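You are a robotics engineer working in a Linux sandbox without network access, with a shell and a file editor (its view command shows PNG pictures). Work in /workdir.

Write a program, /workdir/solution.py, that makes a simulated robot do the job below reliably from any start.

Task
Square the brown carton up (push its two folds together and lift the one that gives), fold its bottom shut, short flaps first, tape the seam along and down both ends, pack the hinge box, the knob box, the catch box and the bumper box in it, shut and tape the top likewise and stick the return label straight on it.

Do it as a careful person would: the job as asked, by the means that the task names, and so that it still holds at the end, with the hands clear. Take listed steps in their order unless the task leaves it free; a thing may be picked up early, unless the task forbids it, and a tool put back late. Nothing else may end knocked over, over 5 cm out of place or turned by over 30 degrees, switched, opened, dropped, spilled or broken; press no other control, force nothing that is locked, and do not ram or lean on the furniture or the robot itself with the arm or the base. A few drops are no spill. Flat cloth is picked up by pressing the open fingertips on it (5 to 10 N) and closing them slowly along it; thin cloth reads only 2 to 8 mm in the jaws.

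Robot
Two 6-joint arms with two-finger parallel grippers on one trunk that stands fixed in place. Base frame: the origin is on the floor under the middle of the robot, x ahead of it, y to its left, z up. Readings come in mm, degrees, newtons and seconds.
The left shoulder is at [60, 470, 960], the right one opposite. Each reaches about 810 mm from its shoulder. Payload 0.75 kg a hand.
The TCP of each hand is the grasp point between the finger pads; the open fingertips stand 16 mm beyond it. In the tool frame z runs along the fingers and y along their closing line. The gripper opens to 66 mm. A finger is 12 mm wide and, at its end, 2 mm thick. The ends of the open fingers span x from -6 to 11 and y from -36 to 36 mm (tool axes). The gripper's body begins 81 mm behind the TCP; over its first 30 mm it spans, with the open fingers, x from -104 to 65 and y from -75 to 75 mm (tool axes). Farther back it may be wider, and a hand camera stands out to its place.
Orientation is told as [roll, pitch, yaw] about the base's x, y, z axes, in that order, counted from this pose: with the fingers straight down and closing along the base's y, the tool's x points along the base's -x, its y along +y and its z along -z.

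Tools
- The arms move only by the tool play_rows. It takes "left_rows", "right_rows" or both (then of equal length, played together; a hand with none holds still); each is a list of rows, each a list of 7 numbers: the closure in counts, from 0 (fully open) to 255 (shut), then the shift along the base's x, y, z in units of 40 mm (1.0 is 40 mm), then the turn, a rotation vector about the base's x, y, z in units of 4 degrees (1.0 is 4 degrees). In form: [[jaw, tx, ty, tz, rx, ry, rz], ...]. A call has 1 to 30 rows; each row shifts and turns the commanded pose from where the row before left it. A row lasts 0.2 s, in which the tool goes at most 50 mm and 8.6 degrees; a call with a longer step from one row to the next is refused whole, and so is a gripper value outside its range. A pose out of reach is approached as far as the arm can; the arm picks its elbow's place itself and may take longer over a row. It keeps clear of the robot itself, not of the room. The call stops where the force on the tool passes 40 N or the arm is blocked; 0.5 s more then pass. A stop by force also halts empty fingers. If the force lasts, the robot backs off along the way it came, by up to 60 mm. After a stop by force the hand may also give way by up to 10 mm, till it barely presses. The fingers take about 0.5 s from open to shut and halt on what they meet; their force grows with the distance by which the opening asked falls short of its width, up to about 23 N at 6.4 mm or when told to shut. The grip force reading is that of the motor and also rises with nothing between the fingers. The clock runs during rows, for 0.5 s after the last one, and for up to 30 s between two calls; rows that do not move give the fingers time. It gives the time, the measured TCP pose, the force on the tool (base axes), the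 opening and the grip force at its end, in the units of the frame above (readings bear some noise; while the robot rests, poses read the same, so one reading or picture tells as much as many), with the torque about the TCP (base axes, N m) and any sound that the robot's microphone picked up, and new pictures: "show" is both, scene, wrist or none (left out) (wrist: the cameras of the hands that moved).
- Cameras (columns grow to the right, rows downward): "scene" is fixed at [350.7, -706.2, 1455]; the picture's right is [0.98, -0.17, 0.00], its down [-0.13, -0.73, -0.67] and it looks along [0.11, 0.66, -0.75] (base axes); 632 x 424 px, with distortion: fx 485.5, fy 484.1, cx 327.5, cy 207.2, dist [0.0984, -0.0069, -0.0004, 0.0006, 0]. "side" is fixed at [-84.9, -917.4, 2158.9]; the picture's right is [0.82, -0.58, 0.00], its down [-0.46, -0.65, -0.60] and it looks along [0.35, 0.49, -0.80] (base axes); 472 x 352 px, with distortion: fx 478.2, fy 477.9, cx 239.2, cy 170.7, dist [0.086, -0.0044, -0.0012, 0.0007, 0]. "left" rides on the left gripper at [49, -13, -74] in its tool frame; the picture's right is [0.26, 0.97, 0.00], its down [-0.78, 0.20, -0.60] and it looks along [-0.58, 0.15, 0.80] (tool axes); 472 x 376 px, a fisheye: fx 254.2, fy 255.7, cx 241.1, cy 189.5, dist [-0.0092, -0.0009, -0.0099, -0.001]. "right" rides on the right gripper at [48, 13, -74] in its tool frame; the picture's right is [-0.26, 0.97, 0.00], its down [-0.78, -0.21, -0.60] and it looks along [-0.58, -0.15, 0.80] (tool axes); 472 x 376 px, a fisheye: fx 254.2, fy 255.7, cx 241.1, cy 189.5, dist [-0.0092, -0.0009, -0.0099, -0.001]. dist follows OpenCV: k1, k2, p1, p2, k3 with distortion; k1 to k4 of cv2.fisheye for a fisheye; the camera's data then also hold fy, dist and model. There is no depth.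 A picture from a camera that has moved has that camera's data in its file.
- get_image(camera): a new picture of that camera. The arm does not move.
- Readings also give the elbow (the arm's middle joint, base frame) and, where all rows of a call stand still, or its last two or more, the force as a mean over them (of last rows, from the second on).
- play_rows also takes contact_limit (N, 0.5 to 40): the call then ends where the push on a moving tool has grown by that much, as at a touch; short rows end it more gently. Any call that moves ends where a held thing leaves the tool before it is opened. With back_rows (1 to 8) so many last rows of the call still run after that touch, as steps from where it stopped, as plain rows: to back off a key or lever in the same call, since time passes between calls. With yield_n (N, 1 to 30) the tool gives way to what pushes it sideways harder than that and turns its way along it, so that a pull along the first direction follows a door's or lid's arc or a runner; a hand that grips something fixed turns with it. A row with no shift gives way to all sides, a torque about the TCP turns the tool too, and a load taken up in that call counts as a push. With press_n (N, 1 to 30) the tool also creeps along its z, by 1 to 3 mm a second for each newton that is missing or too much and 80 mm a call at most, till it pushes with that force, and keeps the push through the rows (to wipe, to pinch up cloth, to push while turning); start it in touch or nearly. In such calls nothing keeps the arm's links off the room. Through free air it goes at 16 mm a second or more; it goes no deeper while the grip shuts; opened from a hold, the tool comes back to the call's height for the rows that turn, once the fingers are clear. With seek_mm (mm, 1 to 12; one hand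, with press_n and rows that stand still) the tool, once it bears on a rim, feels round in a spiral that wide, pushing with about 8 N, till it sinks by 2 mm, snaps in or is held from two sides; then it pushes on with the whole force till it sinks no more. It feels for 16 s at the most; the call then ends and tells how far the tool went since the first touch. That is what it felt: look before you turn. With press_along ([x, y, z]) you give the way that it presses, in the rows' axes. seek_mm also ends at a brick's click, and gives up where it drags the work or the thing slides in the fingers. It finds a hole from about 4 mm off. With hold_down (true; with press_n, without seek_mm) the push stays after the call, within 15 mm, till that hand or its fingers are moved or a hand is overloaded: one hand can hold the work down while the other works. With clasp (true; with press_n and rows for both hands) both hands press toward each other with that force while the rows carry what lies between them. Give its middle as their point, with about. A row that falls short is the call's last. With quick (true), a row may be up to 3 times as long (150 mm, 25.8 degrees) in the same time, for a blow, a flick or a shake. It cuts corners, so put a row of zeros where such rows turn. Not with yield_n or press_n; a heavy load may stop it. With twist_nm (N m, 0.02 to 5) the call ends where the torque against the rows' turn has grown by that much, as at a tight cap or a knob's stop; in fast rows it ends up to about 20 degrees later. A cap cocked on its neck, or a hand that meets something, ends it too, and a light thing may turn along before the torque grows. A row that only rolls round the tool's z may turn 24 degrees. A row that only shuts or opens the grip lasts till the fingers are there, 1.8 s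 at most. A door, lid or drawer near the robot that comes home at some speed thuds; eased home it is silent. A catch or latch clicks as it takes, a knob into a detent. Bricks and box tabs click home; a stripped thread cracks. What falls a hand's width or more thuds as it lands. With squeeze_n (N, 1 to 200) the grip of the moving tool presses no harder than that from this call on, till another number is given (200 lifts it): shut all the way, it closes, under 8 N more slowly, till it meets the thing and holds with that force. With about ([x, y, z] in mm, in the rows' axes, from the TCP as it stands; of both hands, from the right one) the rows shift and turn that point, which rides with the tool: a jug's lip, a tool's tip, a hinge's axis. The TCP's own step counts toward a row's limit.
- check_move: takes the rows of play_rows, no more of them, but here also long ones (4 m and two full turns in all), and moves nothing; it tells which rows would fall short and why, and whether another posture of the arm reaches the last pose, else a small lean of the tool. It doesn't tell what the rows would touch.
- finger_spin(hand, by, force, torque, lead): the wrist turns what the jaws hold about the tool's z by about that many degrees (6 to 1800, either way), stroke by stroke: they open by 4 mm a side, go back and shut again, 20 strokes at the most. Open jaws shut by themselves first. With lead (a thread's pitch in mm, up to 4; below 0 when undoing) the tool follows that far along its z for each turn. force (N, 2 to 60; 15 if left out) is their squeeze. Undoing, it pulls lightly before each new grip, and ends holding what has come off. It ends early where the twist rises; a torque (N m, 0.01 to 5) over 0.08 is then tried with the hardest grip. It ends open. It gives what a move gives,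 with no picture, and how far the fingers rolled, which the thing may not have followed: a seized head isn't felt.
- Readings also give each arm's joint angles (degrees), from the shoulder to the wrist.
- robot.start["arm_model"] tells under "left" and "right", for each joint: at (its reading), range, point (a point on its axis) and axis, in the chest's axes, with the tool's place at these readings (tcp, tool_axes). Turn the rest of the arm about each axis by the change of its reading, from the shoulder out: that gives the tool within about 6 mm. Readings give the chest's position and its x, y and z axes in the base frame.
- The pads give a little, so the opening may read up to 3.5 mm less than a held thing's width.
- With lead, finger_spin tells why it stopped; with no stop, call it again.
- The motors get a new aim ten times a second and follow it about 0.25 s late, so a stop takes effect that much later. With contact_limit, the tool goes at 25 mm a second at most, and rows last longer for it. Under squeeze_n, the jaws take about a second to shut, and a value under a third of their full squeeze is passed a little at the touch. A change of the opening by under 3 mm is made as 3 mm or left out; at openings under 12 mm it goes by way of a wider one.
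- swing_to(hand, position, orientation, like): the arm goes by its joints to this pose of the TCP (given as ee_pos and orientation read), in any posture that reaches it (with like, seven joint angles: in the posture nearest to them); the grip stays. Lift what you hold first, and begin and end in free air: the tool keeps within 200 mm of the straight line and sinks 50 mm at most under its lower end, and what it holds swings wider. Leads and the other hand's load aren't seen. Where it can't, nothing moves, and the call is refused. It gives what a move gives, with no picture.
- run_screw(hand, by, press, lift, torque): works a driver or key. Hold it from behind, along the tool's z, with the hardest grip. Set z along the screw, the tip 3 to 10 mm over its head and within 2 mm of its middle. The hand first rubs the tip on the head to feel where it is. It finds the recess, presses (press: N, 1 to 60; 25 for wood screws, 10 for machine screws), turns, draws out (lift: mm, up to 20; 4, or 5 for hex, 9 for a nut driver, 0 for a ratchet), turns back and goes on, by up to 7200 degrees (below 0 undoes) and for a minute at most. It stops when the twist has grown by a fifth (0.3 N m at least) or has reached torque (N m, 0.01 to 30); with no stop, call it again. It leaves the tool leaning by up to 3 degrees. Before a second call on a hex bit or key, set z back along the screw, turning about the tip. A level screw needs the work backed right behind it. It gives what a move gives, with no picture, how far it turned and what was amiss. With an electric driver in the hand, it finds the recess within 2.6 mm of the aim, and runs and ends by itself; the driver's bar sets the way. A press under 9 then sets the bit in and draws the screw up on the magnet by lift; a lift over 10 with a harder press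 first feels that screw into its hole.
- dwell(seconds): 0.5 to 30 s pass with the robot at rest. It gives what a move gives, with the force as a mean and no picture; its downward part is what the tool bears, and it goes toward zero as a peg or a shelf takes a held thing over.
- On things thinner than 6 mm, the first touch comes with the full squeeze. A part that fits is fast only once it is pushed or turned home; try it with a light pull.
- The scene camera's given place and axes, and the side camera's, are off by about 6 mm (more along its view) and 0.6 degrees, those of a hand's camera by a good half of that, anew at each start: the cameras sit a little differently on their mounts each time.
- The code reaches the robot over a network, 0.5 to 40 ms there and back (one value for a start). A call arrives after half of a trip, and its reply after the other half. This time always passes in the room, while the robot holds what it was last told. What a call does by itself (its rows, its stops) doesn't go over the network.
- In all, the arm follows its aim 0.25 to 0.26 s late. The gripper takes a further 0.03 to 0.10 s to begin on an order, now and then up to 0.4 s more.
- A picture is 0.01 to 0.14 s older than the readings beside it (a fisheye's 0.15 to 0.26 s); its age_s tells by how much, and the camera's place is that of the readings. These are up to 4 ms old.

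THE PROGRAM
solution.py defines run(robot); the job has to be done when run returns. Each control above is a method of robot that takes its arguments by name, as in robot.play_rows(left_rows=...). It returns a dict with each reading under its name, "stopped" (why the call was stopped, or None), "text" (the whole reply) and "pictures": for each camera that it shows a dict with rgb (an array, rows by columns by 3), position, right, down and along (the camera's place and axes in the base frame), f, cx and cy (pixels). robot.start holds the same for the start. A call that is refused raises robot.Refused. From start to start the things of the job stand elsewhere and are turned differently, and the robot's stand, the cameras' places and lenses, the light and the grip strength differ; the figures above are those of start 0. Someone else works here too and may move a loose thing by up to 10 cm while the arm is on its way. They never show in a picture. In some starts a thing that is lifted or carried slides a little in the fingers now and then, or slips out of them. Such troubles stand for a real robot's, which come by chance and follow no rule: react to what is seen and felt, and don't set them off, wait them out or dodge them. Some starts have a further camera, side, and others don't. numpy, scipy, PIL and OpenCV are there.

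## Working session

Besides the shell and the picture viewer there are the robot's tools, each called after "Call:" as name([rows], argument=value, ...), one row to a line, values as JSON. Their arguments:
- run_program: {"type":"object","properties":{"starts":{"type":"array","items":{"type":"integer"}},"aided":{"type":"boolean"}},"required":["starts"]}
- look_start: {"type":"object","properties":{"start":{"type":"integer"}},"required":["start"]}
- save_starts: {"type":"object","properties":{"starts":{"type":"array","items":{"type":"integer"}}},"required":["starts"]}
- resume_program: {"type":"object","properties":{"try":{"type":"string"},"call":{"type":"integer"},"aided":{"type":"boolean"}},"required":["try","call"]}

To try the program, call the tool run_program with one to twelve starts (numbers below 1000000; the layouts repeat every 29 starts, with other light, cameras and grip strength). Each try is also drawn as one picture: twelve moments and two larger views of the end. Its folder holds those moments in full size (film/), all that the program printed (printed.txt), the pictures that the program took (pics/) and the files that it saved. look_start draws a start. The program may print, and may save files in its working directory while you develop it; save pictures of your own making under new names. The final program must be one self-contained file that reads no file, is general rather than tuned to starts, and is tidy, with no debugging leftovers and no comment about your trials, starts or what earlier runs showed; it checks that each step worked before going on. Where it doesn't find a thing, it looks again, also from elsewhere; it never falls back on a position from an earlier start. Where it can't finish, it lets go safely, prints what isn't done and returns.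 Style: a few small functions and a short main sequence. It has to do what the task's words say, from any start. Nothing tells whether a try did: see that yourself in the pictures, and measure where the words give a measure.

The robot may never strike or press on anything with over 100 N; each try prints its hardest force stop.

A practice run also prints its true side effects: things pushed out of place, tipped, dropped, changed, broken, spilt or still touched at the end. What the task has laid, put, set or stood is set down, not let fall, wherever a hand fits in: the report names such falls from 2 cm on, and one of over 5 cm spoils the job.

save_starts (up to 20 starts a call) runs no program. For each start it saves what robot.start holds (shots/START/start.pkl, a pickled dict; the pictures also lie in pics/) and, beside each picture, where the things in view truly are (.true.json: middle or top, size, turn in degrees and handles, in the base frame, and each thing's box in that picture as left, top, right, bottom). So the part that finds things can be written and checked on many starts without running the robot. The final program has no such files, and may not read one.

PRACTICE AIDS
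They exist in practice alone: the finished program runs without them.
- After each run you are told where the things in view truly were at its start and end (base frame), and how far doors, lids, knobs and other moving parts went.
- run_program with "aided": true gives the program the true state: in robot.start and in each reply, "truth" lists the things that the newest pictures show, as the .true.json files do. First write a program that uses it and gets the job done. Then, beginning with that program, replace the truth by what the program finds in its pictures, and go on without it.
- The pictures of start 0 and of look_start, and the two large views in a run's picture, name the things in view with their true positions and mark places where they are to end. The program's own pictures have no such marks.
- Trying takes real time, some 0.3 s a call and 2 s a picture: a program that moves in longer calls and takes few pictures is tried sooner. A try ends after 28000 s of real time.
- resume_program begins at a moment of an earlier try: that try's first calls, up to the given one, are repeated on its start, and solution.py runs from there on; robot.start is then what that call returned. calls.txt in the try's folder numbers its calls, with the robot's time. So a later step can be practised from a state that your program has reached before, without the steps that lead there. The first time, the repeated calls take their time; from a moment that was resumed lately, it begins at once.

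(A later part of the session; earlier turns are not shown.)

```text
truly, at the start (base frame, mm): brown carton middle [445.0, -271.0, 742.0], turned -114.0 degrees; hinge box middle [611.0, -68.0, 755.0], turned 145.0 degrees; brown carton inside top [405.0, -253.0, 818.0], turned -114.0 degrees; knob box middle [355.0, -51.0, 760.0], turned -116.0 degrees; catch box middle [462.0, 58.0, 754.0], turned 1.0 degrees; bumper box middle [452.0, -29.0, 752.0], turned 103.0 degrees; return label middle [623.0, 65.0, 815.0], turned -73.0 degrees; brown carton back wall middle [385.0, -408.0, 751.0], turned to 178.0 degrees (shut 90.0, open 0.0); brown carton back top flap middle [466.0, -444.0, 751.0], turned to 0.0 degrees (shut 90.0, open 0.0); brown carton back bottom flap middle [303.0, -372.0, 751.0], turned to 0.0 degrees (shut 90.0, open 0.0); brown carton front top flap middle [526.0, -307.0, 742.0], turned to 0.0 degrees (shut 90.0, open 0.0); brown carton left wall middle [460.0, -239.0, 748.0], turned to 2.0 degrees (shut 90.0, open 0.0); brown carton left top flap middle [537.0, -273.0, 748.0], turned to 0.0 degrees (shut 90.0, open 0.0); brown carton front bottom flap middle [364.0, -235.0, 742.0], turned to 0.0 degrees (shut 90.0, open 0.0); brown carton left bottom flap middle [382.0, -204.0, 748.0], turned to 0.0 degrees (shut 90.0, open 0.0); blue tape gun middle [514.0, -670.0, 769.0], turned 12.0 degrees
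truly, at the end (base frame, mm): brown carton middle [452.0, -87.0, 792.0], turned -49.0 degrees; hinge box middle [572.0, 197.0, 755.0], turned 90.0 degrees; knob box middle [396.0, 248.0, 760.0], turned -89.0 degrees; catch box middle [419.0, 58.0, 754.0], turned 54.0 degrees; bumper box middle [501.0, 259.0, 752.0], turned 91.0 degrees; return label middle [623.0, 65.0, 815.0], turned -73.0 degrees; brown carton back top flap middle [339.0, -193.0, 881.0], turned to -1.1 degrees (shut 90.0, open 0.0); brown carton right top flap middle [469.0, -224.0, 877.0], turned to -0.0 degrees (shut 90.0, open 0.0); brown carton back wall middle [339.0, -192.0, 792.0], turned to 92.3 degrees (shut 90.0, open 0.0); brown carton right wall middle [469.0, -225.0, 792.0], turned to 87.7 degrees (shut 90.0, open 0.0); brown carton right bottom flap middle [443.0, -197.0, 748.0], turned to 93.3 degrees (shut 90.0, open 0.0); brown carton back bottom flap middle [368.0, -167.0, 742.0], turned to 90.1 degrees (shut 90.0, open 0.0); brown carton left top flap middle [323.0, -56.0, 877.0], turned to 1.2 degrees (shut 90.0, open 0.0); brown carton front top flap middle [474.0, -68.0, 867.0], turned to -51.0 degrees (shut 90.0, open 0.0); brown carton front bottom flap middle [423.0, -112.0, 742.0], turned to 90.1 degrees (shut 90.0, open 0.0); brown carton left wall middle [322.0, -55.0, 792.0], turned to 87.7 degrees (shut 90.0, open 0.0)
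truly, parts that move: brown carton back wall turns from 90 (shut) to 0 (open) degrees: 178 at the start, 45 to 178 on the way, 92.3 at the end; brown carton back top flap turns from 90 (shut) to 0 (open) degrees: 0 at the start, -2.5 to 1.3 on the way, -1.1 at the end; brown carton back bottom flap turns from 90 (shut) to 0 (open) degrees: 0 at the start, -10 to 90.9 on the way, 90.1 at the end; brown carton front top flap turns from 90 (shut) to 0 (open) degrees: 0 at the start, -89.8 to 10.2 on the way, -51 at the end; brown carton left wall turns from 90 (shut) to 0 (open) degrees: 2 at the start, 2 to 135 on the way, 87.7 at the end; brown carton left top flap turns from 90 (shut) to 0 (open) degrees: 0 at the start, 0 to 9.2 on the way, 1.2 at the end; brown carton front bottom flap turns from 90 (shut) to 0 (open) degrees: 0 at the start, -0.6 to 90.9 on the way, 90.1 at the end; brown carton left bottom flap turns from 90 (shut) to 0 (open) degrees: 0 at the start, 0 to 159.2 on the way, 93.3 at the end
Trying again: the carton is not square.
Trying again: the catch box could not be moved.
Trying again: the catch box could not be moved.
Trying again: the catch box could not be moved.
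Gave up because the catch box could not be moved. Not done: pack the boxes, shut and tape the top, stick the label on.

start 133: the program ran to its end; ended at 1087 s after 556 calls; force stops 0; side effects: none; picture: runs/119_start133/film.png
truly, at the start (base frame, mm): brown carton middle [382.0, -115.0, 742.0], turned -66.0 degrees; hinge box middle [353.0, 106.0, 755.0], turned 171.0 degrees; brown carton inside top [341.0, -133.0, 818.0], turned -66.0 degrees; knob box middle [459.0, 246.0, 760.0], turned 112.0 degrees; catch box middle [485.0, 104.0, 754.0], turned 179.0 degrees; bumper box middle [609.0, 89.0, 752.0], turned 161.0 degrees; return label middle [582.0, 244.0, 815.0], turned -124.0 degrees; brown carton left bottom flap middle [290.0, -117.0, 748.0], turned to 0.0 degrees (shut 90.0, open 0.0); brown carton left wall middle [368.0, -83.0, 748.0], turned to 2.0 degrees (shut 90.0, open 0.0); brown carton front bottom flap middle [300.0, -151.0, 742.0], turned to 0.0 degrees (shut 90.0, open 0.0); label feeder middle [603.0, 229.0, 777.0], turned -124.0 degrees; brown carton left top flap middle [445.0, -49.0, 748.0], turned to 0.0 degrees (shut 90.0, open 0.0); brown carton front top flap middle [463.0, -80.0, 742.0], turned to 0.0 degrees (shut 90.0, open 0.0); brown carton back bottom flap middle [360.0, -288.0, 751.0], turned to 0.0 degrees (shut 90.0, open 0.0); brown carton back wall middle [442.0, -253.0, 751.0], turned to 178.0 degrees (shut 90.0, open 0.0); brown carton right bottom flap middle [378.0, -319.0, 744.0], turned to -0.0 degrees (shut 90.0, open 0.0)
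truly, at the end (base frame, mm): brown carton middle [464.0, -129.0, 792.0], turned -44.0 degrees; return label middle [440.0, -162.0, 845.0], turned -134.0 degrees; brown carton back top flap middle [388.0, -216.0, 843.0], turned to 90.0 degrees (shut 90.0, open 0.0); brown carton right top flap middle [464.0, -239.0, 839.0], turned to 90.1 degrees (shut 90.0, open 0.0); brown carton back wall middle [361.0, -243.0, 792.0], turned to 92.5 degrees (shut 90.0, open 0.0); brown carton right wall middle [492.0, -264.0, 792.0], turned to 87.5 degrees (shut 90.0, open 0.0); brown carton front top flap middle [437.0, -156.0, 843.0], turned to 90.3 degrees (shut 90.0, open 0.0); brown carton left top flap middle [361.0, -134.0, 839.0], turned to 90.0 degrees (shut 90.0, open 0.0); blue tape gun middle [487.0, -500.0, 769.0], turned 22.0 degrees; brown carton left wall middle [332.0, -108.0, 792.0], turned to 87.5 degrees (shut 90.0, open 0.0); label feeder middle [603.0, 229.0, 777.0], turned -124.0 degrees
truly, parts that move: brown carton left bottom flap turns from 90 (shut) to 0 (open) degrees: 0 at the start, 0 to 159.9 on the way, 89.7 at the end; brown carton left wall turns from 90 (shut) to 0 (open) degrees: 2 at the start, 2 to 135 on the way, 87.5 at the end; brown carton front bottom flap turns from 90 (shut) to 0 (open) degrees: 0 at the start, -1.5 to 90.6 on the way, 90.2 at the end; brown carton left top flap turns from 90 (shut) to 0 (open) degrees: 0 at the start, 0 to 146.2 on the way, 90 at the end; brown carton front top flap turns from 90 (shut) to 0 (open) degrees: 0 at the start, -85.7 to 90.3 on the way, 90.3 at the end; brown carton back bottom flap turns from 90 (shut) to 0 (open) degrees: 0 at the start, -11.2 to 90.6 on the way, 90 at the end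; brown carton back wall turns from 90 (shut) to 0 (open) degrees: 178 at the start, 45 to 178 on the way, 92.5 at the end; brown carton right bottom flap turns from 90 (shut) to 0 (open) degrees: -0 at the start, -0 to 160.8 on the way, 89.7 at the end
The carton is packed, taped and labelled.

start 134: the program ran to its end; ended at 1064 s after 540 calls; force stops 0; side effects: none; picture: runs/119_start134/film.png
truly, at the start (base frame, mm): brown carton middle [418.0, -120.0, 742.0], turned -69.0 degrees; hinge box middle [345.0, 168.0, 755.0], turned 108.0 degrees; brown carton inside top [377.0, -135.0, 818.0], turned -69.0 degrees; knob box middle [524.0, 307.0, 760.0], turned 90.0 degrees; catch box middle [461.0, 154.0, 754.0], turned -69.0 degrees; bumper box middle [405.0, 70.0, 752.0], turned 177.0 degrees; return label middle [606.0, 232.0, 815.0], turned -92.0 degrees; brown carton left bottom flap middle [327.0, -117.0, 748.0], turned to 0.0 degrees (shut 90.0, open 0.0); brown carton left wall middle [406.0, -87.0, 748.0], turned to 2.0 degrees (shut 90.0, open 0.0); brown carton front bottom flap middle [335.0, -151.0, 742.0], turned to 0.0 degrees (shut 90.0, open 0.0); brown carton left top flap middle [486.0, -57.0, 748.0], turned to 0.0 degrees (shut 90.0, open 0.0); brown carton front top flap middle [502.0, -88.0, 742.0], turned to 0.0 degrees (shut 90.0, open 0.0); brown carton back bottom flap middle [388.0, -291.0, 751.0], turned to 0.0 degrees (shut 90.0, open 0.0); brown carton back wall middle [471.0, -260.0, 751.0], turned to 178.0 degrees (shut 90.0, open 0.0); brown carton right bottom flap middle [404.0, -323.0, 744.0], turned to -0.0 degrees (shut 90.0, open 0.0); brown carton right wall middle [484.0, -293.0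, 744.0], turned to 2.0 degrees (shut 90.0, open 0.0)
truly, at the end (base frame, mm): brown carton middle [451.0, -134.0, 792.0], turned -47.0 degrees; return label middle [428.0, -165.0, 845.0], turned -134.0 degrees; brown carton back top flap middle [369.0, -215.0, 843.0], turned to 89.8 degrees (shut 90.0, open 0.0); brown carton right top flap middle [446.0, -242.0, 839.0], turned to 90.1 degrees (shut 90.0, open 0.0); brown carton back wall middle [341.0, -242.0, 792.0], turned to 91.7 degrees (shut 90.0, open 0.0); brown carton right wall middle [472.0, -269.0, 792.0], turned to 88.3 degrees (shut 90.0, open 0.0); brown carton front top flap middle [423.0, -160.0, 843.0], turned to 90.3 degrees (shut 90.0, open 0.0); brown carton left top flap middle [347.0, -133.0, 839.0], turned to 90.0 degrees (shut 90.0, open 0.0); blue tape gun middle [541.0, -470.0, 769.0], turned 23.0 degrees; brown carton left wall middle [320.0, -106.0, 792.0], turned to 88.3 degrees (shut 90.0, open 0.0); label feeder middle [633.0, 232.0, 777.0], turned -91.0 degrees
truly, parts that move: brown carton left bottom flap turns from 90 (shut) to 0 (open) degrees: 0 at the start, 0 to 157.8 on the way, 89.7 at the end; brown carton left wall turns from 90 (shut) to 0 (open) degrees: 2 at the start, 2 to 133.6 on the way, 88.3 at the end; brown carton front bottom flap turns from 90 (shut) to 0 (open) degrees: 0 at the start, -0.9 to 90.6 on the way, 90.3 at the end; brown carton left top flap turns from 90 (shut) to 0 (open) degrees: 0 at the start, 0 to 146.2 on the way, 90 at the end; brown carton front top flap turns from 90 (shut) to 0 (open) degrees: 0 at the start, -84.8 to 90.4 on the way, 90.3 at the end; brown carton back bottom flap turns from 90 (shut) to 0 (open) degrees: 0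 at the start, -9.4 to 90.7 on the way, 90 at the end; brown carton back wall turns from 90 (shut) to 0 (open) degrees: 178 at the start, 46.4 to 178 on the way, 91.7 at the end; brown carton right bottom flap turns from 90 (shut) to 0 (open) degrees: -0 at the start, -1 to 158.8 on the way, 89.7 at the end
The carton is packed, taped and labelled.

start 135: the program ran to its end; ended at 1078 s after 547 calls; force stops 1, the hardest at 40 N; side effects: none; picture: runs/119_start135/film.png
truly, at the start (base frame, mm): brown carton middle [454.0, -170.0, 742.0], turned -54.0 degrees; hinge box middle [547.0, 23.0, 755.0], turned 12.0 degrees; brown carton inside top [418.0, -196.0, 818.0], turned -54.0 degrees; knob box middle [399.0, 52.0, 760.0], turned -135.0 degrees; catch box middle [496.0, 230.0, 754.0], turned -48.0 degrees; bumper box middle [526.0, 116.0, 752.0], turned -15.0 degrees; return label middle [627.0, 166.0, 815.0], turned -100.0 degrees; brown carton left bottom flap middle [365.0, -192.0, 748.0], turned to 0.0 degrees (shut 90.0, open 0.0); brown carton left wall middle [433.0, -142.0, 748.0], turned to 2.0 degrees (shut 90.0, open 0.0); brown carton front bottom flap middle [383.0, -222.0, 742.0], turned to 0.0 degrees (shut 90.0, open 0.0); brown carton left top flap middle [502.0, -91.0, 748.0], turned to 0.0 degrees (shut 90.0, open 0.0); brown carton front top flap middle [526.0, -117.0, 742.0], turned to 0.0 degrees (shut 90.0, open 0.0); brown carton back bottom flap middle [471.0, -343.0, 751.0], turned to 0.0 degrees (shut 90.0, open 0.0); brown carton back wall middle [543.0, -291.0, 751.0], turned to 178.0 degrees (shut 90.0, open 0.0); brown carton back top flap middle [614.0, -238.0, 751.0], turned to 0.0 degrees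 (shut 90.0, open 0.0)
truly, at the end (base frame, mm): brown carton middle [457.0, -140.0, 792.0], turned -50.0 degrees; return label middle [429.0, -174.0, 845.0], turned -138.0 degrees; brown carton back top flap middle [373.0, -219.0, 843.0], turned to 90.0 degrees (shut 90.0, open 0.0); brown carton right top flap middle [447.0, -249.0, 839.0], turned to 90.0 degrees (shut 90.0, open 0.0); brown carton back wall middle [344.0, -244.0, 792.0], turned to 92.2 degrees (shut 90.0, open 0.0); brown carton right wall middle [473.0, -277.0, 792.0], turned to 87.8 degrees (shut 90.0, open 0.0); brown carton front top flap middle [428.0, -165.0, 843.0], turned to 90.3 degrees (shut 90.0, open 0.0); brown carton left top flap middle [354.0, -135.0, 839.0], turned to 90.0 degrees (shut 90.0, open 0.0); brown carton left wall middle [328.0, -107.0, 792.0], turned to 87.8 degrees (shut 90.0, open 0.0); blue tape gun middle [529.0, -593.0, 769.0], turned 1.0 degrees; label feeder middle [653.0, 162.0, 777.0], turned -100.0 degrees
truly, parts that move: brown carton left bottom flap turns from 90 (shut) to 0 (open) degrees: 0 at the start, 0 to 159.6 on the way, 89.8 at the end; brown carton left wall turns from 90 (shut) to 0 (open) degrees: 2 at the start, 2 to 135 on the way, 87.8 at the end; brown carton front bottom flap turns from 90 (shut) to 0 (open) degrees: 0 at the start, -1.5 to 90.8 on the way, 90.2 at the end; brown carton left top flap turns from 90 (shut) to 0 (open) degrees: 0 at the start, 0 to 146.4 on the way, 90 at the end; brown carton front top flap turns from 90 (shut) to 0 (open) degrees: 0 at the start, -89.1 to 90.3 on the way, 90.3 at the end; brown carton back bottom flap turns from 90 (shut) to 0 (open) degrees: 0 at the start, -11.1 to 90.8 on the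 way, 90 at the end; brown carton back wall turns from 90 (shut) to 0 (open) degrees: 178 at the start, 45 to 178 on the way, 92.2 at the end; brown carton back top flap turns from 90 (shut) to 0 (open) degrees: 0 at the start, -1.6 to 90.3 on the way, 90 at the end
Trying again: a move was stopped: stopped in row 3 (right hand): the force on the tool passed its limit at 40 N (the readings are from after the stop); the commanded pose is now the measured one.
The carton is packed, taped and labelled.

start 136: the program ran to its end; ended at 803 s after 421 calls; force stops 0; side effects: none; picture: runs/119_start136/film.png
truly, at the start (base frame, mm): brown carton middle [500.0, -135.0, 742.0], turned -90.0 degrees; hinge box middle [400.0, 75.0, 755.0], turned 4.0 degrees; brown carton inside top [455.0, -135.0, 818.0], turned -90.0 degrees; knob box middle [371.0, 194.0, 760.0], turned 13.0 degrees; catch box middle [525.0, 44.0, 754.0], turned 118.0 degrees; bumper box middle [507.0, 203.0, 752.0], turned 85.0 degrees; return label middle [620.0, 155.0, 815.0], turned -90.0 degrees; brown carton left bottom flap middle [415.0, -100.0, 748.0], turned to 0.0 degrees (shut 90.0, open 0.0); brown carton front bottom flap middle [411.0, -135.0, 742.0], turned to 0.0 degrees (shut 90.0, open 0.0); brown carton back bottom flap middle [411.0, -285.0, 751.0], turned to 0.0 degrees (shut 90.0, open 0.0); brown carton left wall middle [500.0, -100.0, 748.0], turned to 2.0 degrees (shut 90.0, open 0.0); brown carton back wall middle [500.0, -285.0, 751.0], turned to 178.0 degrees (shut 90.0, open 0.0); brown carton left top flap middle [585.0, -100.0, 748.0], turned to 0.0 degrees (shut 90.0, open 0.0); brown carton front top flap middle [589.0, -135.0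, 742.0], turned to 0.0 degrees (shut 90.0, open 0.0); brown carton back top flap middle [589.0, -285.0, 751.0], turned to 0.0 degrees (shut 90.0, open 0.0)
truly, at the end (base frame, mm): brown carton middle [445.0, -90.0, 792.0], turned -50.0 degrees; hinge box middle [361.0, 301.0, 755.0], turned -90.0 degrees; knob box middle [371.0, 194.0, 760.0], turned 13.0 degrees; catch box middle [406.0, -129.0, 758.0], turned 40.0 degrees; bumper box middle [507.0, 203.0, 752.0], turned 85.0 degrees; return label middle [620.0, 155.0, 815.0], turned -90.0 degrees; brown carton back top flap middle [331.0, -194.0, 881.0], turned to -0.9 degrees (shut 90.0, open 0.0); brown carton right top flap middle [460.0, -228.0, 877.0], turned to -0.0 degrees (shut 90.0, open 0.0); brown carton back wall middle [332.0, -194.0, 792.0], turned to 92.6 degrees (shut 90.0, open 0.0); brown carton right wall middle [460.0, -228.0, 792.0], turned to 87.4 degrees (shut 90.0, open 0.0); brown carton right bottom flap middle [434.0, -200.0, 749.0], turned to 94.4 degrees (shut 90.0, open 0.0); brown carton back bottom flap middle [361.0, -169.0, 742.0], turned to 90.2 degrees (shut 90.0, open 0.0); brown carton left top flap middle [317.0, -57.0, 877.0], turned to 0.7 degrees (shut 90.0, open 0.0); blue tape gun middle [521.0, -531.0, 769.0], turned 10.0 degrees; brown carton front top flap middle [468.0, -71.0, 866.0], turned to -52.2 degrees (shut 90.0, open 0.0); brown carton left wall middle [317.0, -56.0, 792.0], turned to 87.4 degrees (shut 90.0, open 0.0)
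truly, parts that move: brown carton left bottom flap turns from 90 (shut) to 0 (open) degrees: 0 at the start, 0 to 158.7 on the way, 93 at the end; brown carton front bottom flap turns from 90 (shut) to 0 (open) degrees: 0 at the start, -1.5 to 90.5 on the way, 90.2 at the end; brown carton back bottom flap turns from 90 (shut) to 0 (open) degrees: 0 at the start, -11.7 to 90.5 on the way, 90.2 at the end; brown carton left wall turns from 90 (shut) to 0 (open) degrees: 2 at the start, 2 to 135 on the way, 87.4 at the end; brown carton back wall turns from 90 (shut) to 0 (open) degrees: 178 at the start, 45 to 178 on the way, 92.6 at the end; brown carton left top flap turns from 90 (shut) to 0 (open) degrees: 0 at the start, 0 to 0.7 on the way, 0.7 at the end; brown carton front top flap turns from 90 (shut) to 0 (open) degrees: 0 at the start, -91.5 to 11.8 on the way, -52.2 at the end; brown carton back top flap turns from 90 (shut) to 0 (open) degrees: 0 at the start, -2.3 to 2.9 on the way, -0.9 at the end
Trying again: the carton is not seen below the box.
Trying again: a thing is no longer to be found.
Trying again: a thing is no longer to be found.
Gave up because a thing is no longer to be found. Not done: pack the boxes, shut and tape the top, stick the label on.

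start 137: the program ran to its end; ended at 1014 s after 515 calls; force stops 0; side effects: none; picture: runs/119_start137/film.png
truly, at the start (base frame, mm): brown carton middle [415.0, -151.0, 742.0], turned -78.0 degrees; hinge box middle [333.0, 44.0, 755.0], turned -78.0 degrees; brown carton inside top [372.0, -160.0, 818.0], turned -78.0 degrees; knob box middle [344.0, 241.0, 760.0], turned 56.0 degrees; catch box middle [474.0, 77.0, 754.0], turned 22.0 degrees; bumper box middle [453.0, 182.0, 752.0], turned 44.0 degrees; return label middle [577.0, 128.0, 815.0], turned -92.0 degrees; brown carton left bottom flap middle [325.0, -135.0, 748.0], turned to 0.0 degrees (shut 90.0, open 0.0); brown carton front bottom flap middle [328.0, -170.0, 742.0], turned to 0.0 degrees (shut 90.0, open 0.0); brown carton left wall middle [408.0, -117.0, 748.0], turned to 2.0 degrees (shut 90.0, open 0.0); brown carton back bottom flap middle [360.0, -316.0, 751.0], turned to 0.0 degrees (shut 90.0, open 0.0); brown carton left top flap middle [491.0, -99.0, 748.0], turned to 0.0 degrees (shut 90.0, open 0.0); brown carton back wall middle [447.0, -298.0, 751.0], turned to 178.0 degrees (shut 90.0, open 0.0); brown carton front top flap middle [502.0, -132.0, 742.0], turned to 0.0 degrees (shut 90.0, open 0.0); brown carton right bottom flap middle [371.0, -350.0, 744.0], turned to -0.0 degrees (shut 90.0, open 0.0); brown carton right wall middle [454.0, -332.0, 744.0], turned to 2.0 degrees (shut 90.0, open 0.0)
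truly, at the end (base frame, mm): brown carton middle [456.0, -132.0, 792.0], turned -48.0 degrees; return label middle [433.0, -162.0, 845.0], turned -136.0 degrees; brown carton back top flap middle [374.0, -214.0, 843.0], turned to 90.0 degrees (shut 90.0, open 0.0); brown carton right top flap middle [450.0, -241.0, 839.0], turned to 90.7 degrees (shut 90.0, open 0.0); brown carton back wall middle [346.0, -240.0, 792.0], turned to 92.2 degrees (shut 90.0, open 0.0); brown carton right wall middle [476.0, -269.0, 792.0], turned to 87.8 degrees (shut 90.0, open 0.0); brown carton front top flap middle [428.0, -158.0, 843.0], turned to 90.3 degrees (shut 90.0, open 0.0); brown carton left top flap middle [353.0, -131.0, 839.0], turned to 90.0 degrees (shut 90.0, open 0.0); brown carton left wall middle [326.0, -104.0, 792.0], turned to 87.8 degrees (shut 90.0, open 0.0); label feeder middle [603.0, 127.0, 777.0], turned -92.0 degrees; blue tape gun middle [583.0, -557.0, 769.0], turned 9.0 degrees
truly, parts that move: brown carton left bottom flap turns from 90 (shut) to 0 (open) degrees: 0 at the start, 0 to 160.9 on the way, 89.9 at the end; brown carton front bottom flap turns from 90 (shut) to 0 (open) degrees: 0 at the start, -1.4 to 91 on the way, 90.3 at the end; brown carton left wall turns from 90 (shut) to 0 (open) degrees: 2 at the start, 2 to 133.6 on the way, 87.8 at the end; brown carton back bottom flap turns from 90 (shut) to 0 (open) degrees: 0 at the start, -11.6 to 91.1 on the way, 90 at the end; brown carton left top flap turns from 90 (shut) to 0 (open) degrees: 0 at the start, 0 to 146.3 on the way, 90 at the end; brown carton back wall turns from 90 (shut) to 0 (open) degrees: 178 at the start, 46.4 to 178 on the way, 92.2 at the end; brown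 carton front top flap turns from 90 (shut) to 0 (open) degrees: 0 at the start, -85.9 to 90.4 on the way, 90.3 at the end; brown carton right bottom flap turns from 90 (shut) to 0 (open) degrees: -0 at the start, -0.4 to 162.4 on the way, 89.7 at the end
The carton is packed, taped and labelled.

start 138: the program ran to its end; ended at 249 s after 150 calls; force stops 0; side effects: none; picture: runs/119_start138/film.png
truly, at the start (base frame, mm): brown carton middle [319.0, -41.0, 742.0], turned -74.0 degrees; hinge box middle [409.0, 166.0, 755.0], turned -175.0 degrees; brown carton inside top [276.0, -54.0, 818.0], turned -74.0 degrees; knob box middle [333.0, 383.0, 760.0], turned 152.0 degrees; catch box middle [531.0, 121.0, 754.0], turned -169.0 degrees; bumper box middle [350.0, 277.0, 752.0], turned -70.0 degrees; return label middle [523.0, 255.0, 815.0], turned -84.0 degrees; label feeder middle [549.0, 257.0, 777.0], turned -84.0 degrees; brown carton back wall middle [361.0, -185.0, 751.0], turned to 178.0 degrees (shut 90.0, open 0.0); brown carton left wall middle [309.0, -8.0, 748.0], turned to 2.0 degrees (shut 90.0, open 0.0); brown carton front top flap middle [405.0, -17.0, 742.0], turned to 0.0 degrees (shut 90.0, open 0.0); brown carton left top flap middle [391.0, 16.0, 748.0], turned to 0.0 degrees (shut 90.0, open 0.0); brown carton back top flap middle [446.0, -161.0, 751.0], turned to 0.0 degrees (shut 90.0, open 0.0); brown carton front bottom flap middle [234.0, -66.0, 742.0], turned to 0.0 degrees (shut 90.0, open 0.0); brown carton left bottom flap middle [228.0, -31.0, 748.0], turned to 0.0 degrees (shut 90.0, open 0.0); brown carton back bottom flap middle [275.0, -210.0, 751.0], turned to 0.0 degrees (shut 90.0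, open 0.0)
truly, at the end (base frame, mm): brown carton middle [485.0, -68.0, 866.0], turned 1.0 degrees; hinge box middle [408.0, 180.0, 755.0], turned -166.0 degrees; brown carton inside top [484.0, 9.0, 911.0], turned 1.0 degrees; knob box middle [333.0, 383.0, 760.0], turned 152.0 degrees; catch box middle [293.0, 199.0, 754.0], turned 90.0 degrees; bumper box middle [350.0, 277.0, 752.0], turned -70.0 degrees; return label middle [523.0, 255.0, 815.0], turned -84.0 degrees; brown carton back bottom flap middle [526.0, 80.0, 955.0], turned to 0.2 degrees (shut 90.0, open 0.0); blue tape gun middle [495.0, -366.0, 769.0], turned 13.0 degrees; brown carton left bottom flap middle [395.0, 5.0, 951.0], turned to 1.5 degrees (shut 90.0, open 0.0); brown carton back wall middle [526.0, 80.0, 866.0], turned to 106.9 degrees (shut 90.0, open 0.0); label feeder middle [549.0, 257.0, 777.0], turned -84.0 degrees; brown carton left wall middle [394.0, 5.0, 866.0], turned to 73.1 degrees (shut 90.0, open 0.0); brown carton front bottom flap middle [485.0, -67.0, 955.0], turned to 1.4 degrees (shut 90.0, open 0.0); brown carton back top flap middle [526.0, 80.0, 778.0], turned to 0.5 degrees (shut 90.0, open 0.0); brown carton left top flap middle [394.0, 5.0, 782.0], turned to -0.0 degrees (shut 90.0, open 0.0)
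truly, parts that move: brown carton back wall turns from 90 (shut) to 0 (open) degrees: 178 at the start, 47.2 to 178 on the way, 106.9 at the end; brown carton left wall turns from 90 (shut) to 0 (open) degrees: 2 at the start, 2 to 132.9 on the way, 73.1 at the end; brown carton front top flap turns from 90 (shut) to 0 (open) degrees: 0 at the start, 0 to 0.8 on the way, 0.6 at the end; brown carton left top flap turns from 90 (shut) to 0 (open) degrees: 0 at the start, 0 to 0 on the way, -0 at the end; brown carton back top flap turns from 90 (shut) to 0 (open) degrees: 0 at the start, 0 to 6.3 on the way, 0.5 at the end; brown carton front bottom flap turns from 90 (shut) to 0 (open) degrees: 0 at the start, -0.1 to 2.8 on the way, 1.4 at the end; brown carton left bottom flap turns from 90 (shut) to 0 (open) degrees: 0 at the start, 0 to 6.6 on the way, 1.5 at the end; brown carton back bottom flap turns from 90 (shut) to 0 (open) degrees: 0 at the start, -11.2 to 12.4 on the way, 0.2 at the end
Trying again: the carton has slipped from between the hands.
Trying again: the carton has slipped from between the hands.
Trying again: the carton has slipped from between the hands.
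Gave up because the carton has slipped from between the hands. Not done: stand it bottom up, shut and tape the bottom, turn it over, pack the boxes, shut and tape the top, stick the label on.

start 139: the program ran to its end; ended at 1079 s after 551 calls; force stops 0; side effects: none; picture: runs/119_start139/film.png
truly, at the start (base frame, mm): brown carton middle [492.0, -110.0, 742.0], turned -88.0 degrees; hinge box middle [374.0, 48.0, 755.0], turned -5.0 degrees; brown carton inside top [447.0, -112.0, 818.0], turned -88.0 degrees; knob box middle [365.0, 219.0, 760.0], turned -90.0 degrees; catch box middle [482.0, 92.0, 754.0], turned 91.0 degrees; bumper box middle [462.0, 191.0, 752.0], turned -96.0 degrees; return label middle [570.0, 140.0, 815.0], turned -81.0 degrees; brown carton left bottom flap middle [406.0, -78.0, 748.0], turned to 0.0 degrees (shut 90.0, open 0.0); brown carton front bottom flap middle [403.0, -113.0, 742.0], turned to 0.0 degrees (shut 90.0, open 0.0); brown carton back bottom flap middle [407.0, -263.0, 751.0], turned to 0.0 degrees (shut 90.0, open 0.0); brown carton left wall middle [491.0, -75.0, 748.0], turned to 2.0 degrees (shut 90.0, open 0.0); label feeder middle [595.0, 144.0, 777.0], turned -81.0 degrees; brown carton right bottom flap middle [412.0, -298.0, 744.0], turned to -0.0 degrees (shut 90.0, open 0.0); brown carton back wall middle [496.0, -260.0, 751.0], turned to 178.0 degrees (shut 90.0, open 0.0); brown carton right wall middle [497.0, -296.0, 744.0], turned to 2.0 degrees (shut 90.0, open 0.0); brown carton left top flap middle [575.0, -73.0, 748.0], turned to 0.0 degrees (shut 90.0, open 0.0)
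truly, at the end (base frame, mm): brown carton middle [456.0, -135.0, 792.0], turned -48.0 degrees; return label middle [432.0, -167.0, 845.0], turned -136.0 degrees; brown carton back top flap middle [374.0, -217.0, 843.0], turned to 89.9 degrees (shut 90.0, open 0.0); brown carton right top flap middle [449.0, -244.0, 839.0], turned to 90.0 degrees (shut 90.0, open 0.0); brown carton back wall middle [346.0, -242.0, 792.0], turned to 92.1 degrees (shut 90.0, open 0.0); brown carton right wall middle [476.0, -271.0, 792.0], turned to 87.9 degrees (shut 90.0, open 0.0); brown carton front top flap middle [427.0, -161.0, 843.0], turned to 90.3 degrees (shut 90.0, open 0.0); blue tape gun middle [449.0, -473.0, 769.0], turned 19.0 degrees; brown carton left top flap middle [352.0, -134.0, 839.0], turned to 90.0 degrees (shut 90.0, open 0.0); brown carton left wall middle [325.0, -106.0, 792.0], turned to 87.9 degrees (shut 90.0, open 0.0); label feeder middle [595.0, 144.0, 777.0], turned -81.0 degrees
truly, parts that move: brown carton left bottom flap turns from 90 (shut) to 0 (open) degrees: 0 at the start, -1.5 to 159.6 on the way, 89.7 at the end; brown carton front bottom flap turns from 90 (shut) to 0 (open) degrees: 0 at the start, -0.2 to 90.8 on the way, 90.3 at the end; brown carton back bottom flap turns from 90 (shut) to 0 (open) degrees: 0 at the start, -11.5 to 90.8 on the way, 90 at the end; brown carton left wall turns from 90 (shut) to 0 (open) degrees: 2 at the start, 2 to 134.7 on the way, 87.9 at the end; brown carton right bottom flap turns from 90 (shut) to 0 (open) degrees: -0 at the start, -1 to 159 on the way, 89.7 at the end; brown carton back wall turns from 90 (shut) to 0 (open) degrees: 178 at the start, 45.3 to 178 on the way, 92.1 at the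 end; brown carton right wall turns from 90 (shut) to 0 (open) degrees: 2 at the start, 2 to 134.7 on the way, 87.9 at the end; brown carton left top flap turns from 90 (shut) to 0 (open) degrees: 0 at the start, 0 to 146.3 on the way, 90 at the end
Trying again: a move was stopped: stopped in row 4 (left hand): the held thing left the tool; the commanded pose is now the measured one.
The carton is packed, taped and labelled.

start 140: the program ran to its end; ended at 652 s after 322 calls; force stops 0; side effects: return hinge on the floor; return catch on the floor; return catch was dropped, not set down; catch box was let fall 72 cm into its place; picture: runs/119_start140/film.png
truly, at the start (base frame, mm): brown carton middle [462.0, -112.0, 742.0], turned -62.0 degrees; hinge box middle [338.0, 108.0, 755.0], turned -157.0 degrees; brown carton inside top [422.0, -132.0, 818.0], turned -62.0 degrees; knob box middle [375.0, 237.0, 760.0], turned 49.0 degrees; catch box middle [457.0, 134.0, 754.0], turned -30.0 degrees; bumper box middle [476.0, 239.0, 752.0], turned 82.0 degrees; return label middle [576.0, 136.0, 815.0], turned -63.0 degrees; brown carton left bottom flap middle [370.0, -120.0, 748.0], turned to 0.0 degrees (shut 90.0, open 0.0); brown carton front bottom flap middle [383.0, -153.0, 742.0], turned to 0.0 degrees (shut 90.0, open 0.0); brown carton left wall middle [445.0, -80.0, 748.0], turned to 2.0 degrees (shut 90.0, open 0.0); brown carton left top flap middle [520.0, -41.0, 748.0], turned to 0.0 degrees (shut 90.0, open 0.0); brown carton front top flap middle [540.0, -70.0, 742.0], turned to 0.0 degrees (shut 90.0, open 0.0); brown carton back bottom flap middle [453.0, -286.0, 751.0], turned to 0.0 degrees (shut 90.0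, open 0.0); label feeder middle [599.0, 148.0, 777.0], turned -63.0 degrees; brown carton back wall middle [532.0, -244.0, 751.0], turned to 178.0 degrees (shut 90.0, open 0.0); brown carton right bottom flap middle [473.0, -315.0, 744.0], turned to -0.0 degrees (shut 90.0, open 0.0)
truly, at the end (base frame, mm): brown carton middle [454.0, -90.0, 792.0], turned -50.0 degrees; hinge box middle [192.0, 311.0, 15.0], turned 149.0 degrees; knob box middle [375.0, 237.0, 760.0], turned 49.0 degrees; catch box middle [230.0, 205.0, 14.0], turned 38.0 degrees; bumper box middle [476.0, 239.0, 752.0], turned 82.0 degrees; return label middle [576.0, 136.0, 815.0], turned -63.0 degrees; brown carton back top flap middle [338.0, -192.0, 881.0], turned to -1.3 degrees (shut 90.0, open 0.0); brown carton right top flap middle [468.0, -227.0, 877.0], turned to -0.0 degrees (shut 90.0, open 0.0); brown carton back wall middle [338.0, -192.0, 792.0], turned to 91.3 degrees (shut 90.0, open 0.0); brown carton right wall middle [468.0, -227.0, 792.0], turned to 88.7 degrees (shut 90.0, open 0.0); brown carton right bottom flap middle [443.0, -198.0, 749.0], turned to 94.7 degrees (shut 90.0, open 0.0); brown carton back bottom flap middle [367.0, -167.0, 742.0], turned to 90.4 degrees (shut 90.0, open 0.0); brown carton left top flap middle [325.0, -56.0, 877.0], turned to 1.4 degrees (shut 90.0, open 0.0); blue tape gun middle [533.0, -531.0, 769.0], turned 14.0 degrees; brown carton front top flap middle [476.0, -71.0, 868.0], turned to -50.1 degrees (shut 90.0, open 0.0); label feeder middle [599.0, 148.0, 777.0], turned -63.0 degrees
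truly, parts that move: brown carton left bottom flap turns from 90 (shut) to 0 (open) degrees: 0 at the start, 0 to 159 on the way, 93.3 at the end; brown carton front bottom flap turns from 90 (shut) to 0 (open) degrees: 0 at the start, -0.2 to 90.8 on the way, 90.4 at the end; brown carton left wall turns from 90 (shut) to 0 (open) degrees: 2 at the start, 2 to 135 on the way, 88.7 at the end; brown carton left top flap turns from 90 (shut) to 0 (open) degrees: 0 at the start, 0 to 1.4 on the way, 1.4 at the end; brown carton front top flap turns from 90 (shut) to 0 (open) degrees: 0 at the start, -88.3 to 11.3 on the way, -50.1 at the end; brown carton back bottom flap turns from 90 (shut) to 0 (open) degrees: 0 at the start, -10.2 to 90.9 on the way, 90.4 at the end; brown carton back wall turns from 90 (shut) to 0 (open) degrees: 178 at the start, 45 to 178 on the way, 91.3 at the end; brown carton right bottom flap turns from 90 (shut) to 0 (open) degrees: -0 at the start, -0 to 161.2 on the way, 94.7 at the end
Trying again: a move was stopped: stopped in row 17 (left hand): the held thing left the tool; the commanded pose is now the measured one.
Trying again: a move was stopped: out of reach.
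Trying again: a move was stopped: out of reach.
Trying again: a move was stopped: out of reach.
Trying again: a move was stopped: out of reach.
Gave up because a move was stopped: out of reach. Not done: pack the boxes, shut and tape the top, stick the label on.
```

```bash
cd /workdir; ls runs/119_start125; sed -n '200,262p' runs/119_start125/calls.txt | cut -c1-200; ls runs/119_start125/pics | grep png | tail -150 | head -30 | tr '\n' ' '
```

```text
calls.txt
film
film.png
pics
printed.txt
solution.py
200 397.0 s play_rows
201 397.1 s get_image
202 397.1 s get_image
203 397.2 s get_image
204 397.4 s get_image
205 402.4 s play_rows
206 407.6 s play_rows
207 407.7 s get_image
208 410.5 s play_rows
209 411.9 s play_rows
210 413.4 s play_rows
211 416.6 s play_rows
212 420.4 s play_rows
213 423.5 s play_rows
214 425.3 s play_rows
215 425.3 s get_image
216 428.8 s play_rows
217 428.9 s get_image
218 428.9 s get_image
219 429.0 s get_image
220 433.0 s play_rows
221 435.7 s play_rows
222 442.3 s play_rows
223 444.2 s play_rows
224 444.2 s get_image
225 445.3 s play_rows
226 446.3 s play_rows
227 448.9 s play_rows
228 450.0 s play_rows
229 451.2 s play_rows
230 453.8 s play_rows
231 453.8 s get_image
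232 455.9 s play_rows
233 457.4 s play_rows
234 459.2 s play_rows
235 462.2 s play_rows
236 463.9 s play_rows
237 467.7 s play_rows
238 474.1 s play_rows
239 474.2 s get_image
240 477.6 s play_rows
241 478.6 s play_rows
242 480.8 s play_rows
243 482.3 s play_rows
244 484.1 s play_rows
245 490.7 s play_rows
246 492.4 s play_rows
247 497.4 s play_rows
248 500.6 s play_rows
249 502.3 s play_rows
250 506.1 s play_rows
251 510.5 s play_rows
252 512.7 s play_rows
253 513.8 s play_rows
254 518.2 s play_rows
255 518.3 s get_image
256 518.4 s get_image
257 518.4 s get_image
258 518.6 s get_image
259 521.4 s play_rows
260 523.2 s play_rows
261 525.1 s play_rows
262 527.5 s play_rows
083_left.png 085_left.png 096_right.png 097_scene.png 098_side.png 107_right.png 108_scene.png 109_side.png 116_right.png 117_scene.png 118_side.png 126_right.png 127_scene.png 128_side.png 130_left.png 131_right.png 148_left.png 149_right.png 150_scene.png 151_side.png 159_left.png 160_right.png 161_scene.png 162_side.png 164_right.png 165_scene.png 166_side.png 168_left.png 169_right.png 185_left.png 
```

View /workdir/runs/119_start125/film.png

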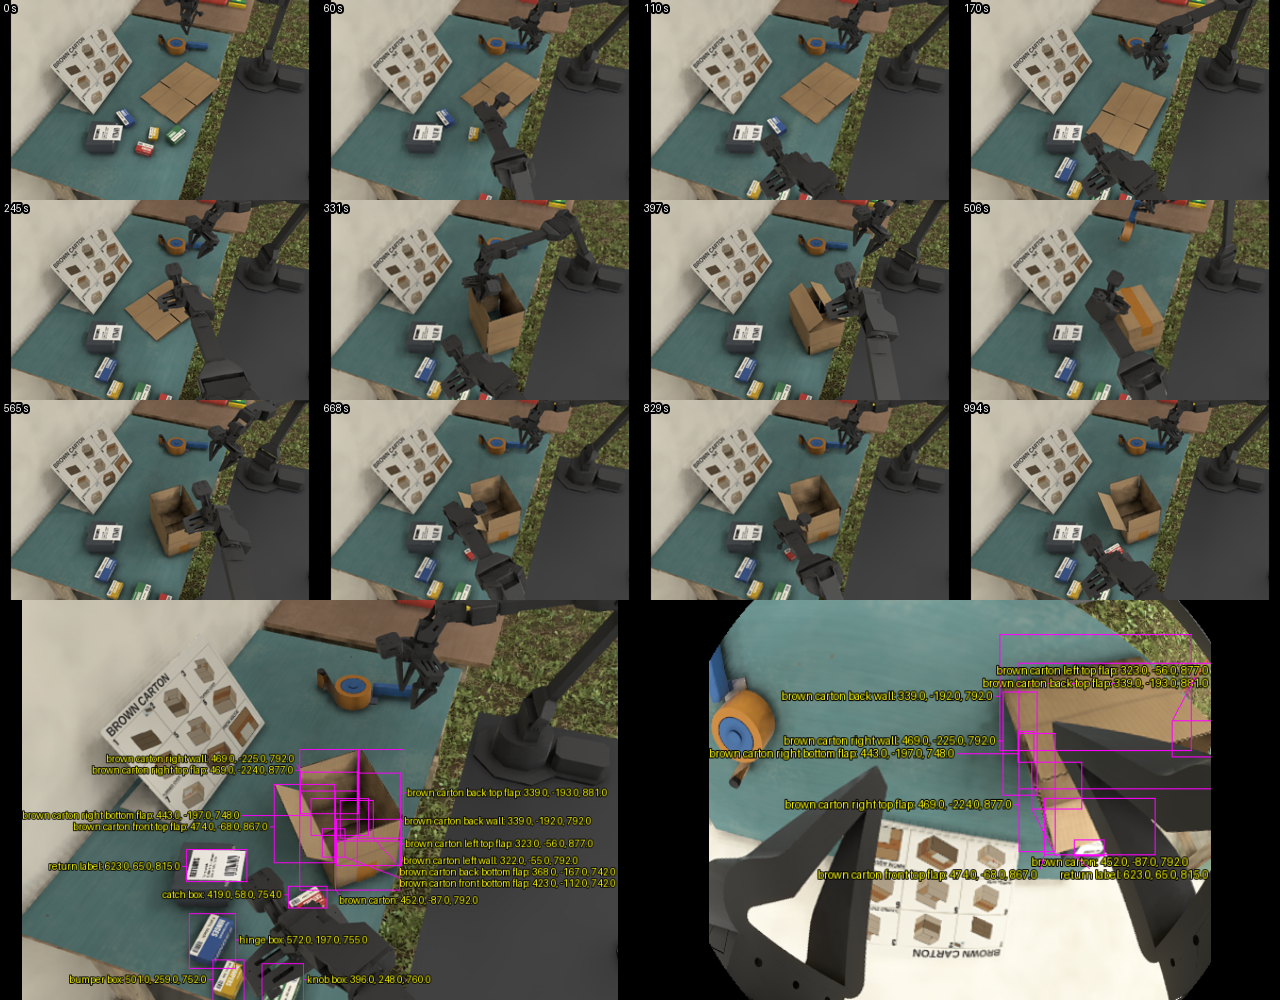

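```bash
cd /workdir && P=runs/119_start125/pics; sed -n '285,372p' runs/119_start125/calls.txt | awk '{printf "%s:%s%s ", $1,$2,($4=="get_image"?"I":"")}'; echo; ls $P | grep png | awk -F_ '$1>=310 && $1<=420' | tr '\n' ' '
```

```text
285:564.8I 286:564.9I 287:565.0I 288:568.4 289:572.1 290:573.9 291:575.4 292:579.2 293:583.3 294:589.8 295:592.2 296:593.8 297:595.5 298:597.3 299:601.1 300:601.1I 301:601.2I 302:601.3I 303:601.4I 304:604.9 305:609.4 306:609.5I 307:611.4 308:611.4I 309:612.8 310:614.2 311:615.5 312:620.5 313:622.1 314:623.4 315:624.4 316:628.8 317:633.0 318:633.0I 319:635.0 320:635.0I 321:639.1 322:639.1I 323:644.1 324:648.6 325:648.6I 326:650.5 327:650.6I 328:652.1 329:653.2 330:654.6 331:658.4 332:658.4I 333:660.3 334:660.3I 335:661.7 336:662.9 337:664.2 338:668.1 339:668.1I 340:670.0 341:670.0I 342:671.4 343:672.6 344:673.9 345:677.7 346:677.7I 347:679.6 348:679.6I 349:681.0 350:682.2 351:683.6 352:687.2 353:687.3I 354:689.2 355:689.2I 356:690.6 357:691.8 358:693.1 359:696.9 360:696.9I 361:698.8 362:698.9I 363:700.2 364:701.4 365:702.8 366:706.4 367:706.5I 368:708.3 369:708.4I 370:709.8 371:710.9 372:712.3 
310_side.png 320_left.png 321_right.png 322_scene.png 323_side.png 337_left.png 338_right.png 339_scene.png 340_side.png 343_left.png 345_left.png 356_right.png 358_right.png 360_right.png 363_left.png 365_left.png 370_left.png 372_left.png 378_left.png 380_left.png 385_left.png 387_left.png 392_left.png 394_left.png 399_left.png 401_left.png 407_left.png 409_left.png 414_left.png 416_left.png 
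```

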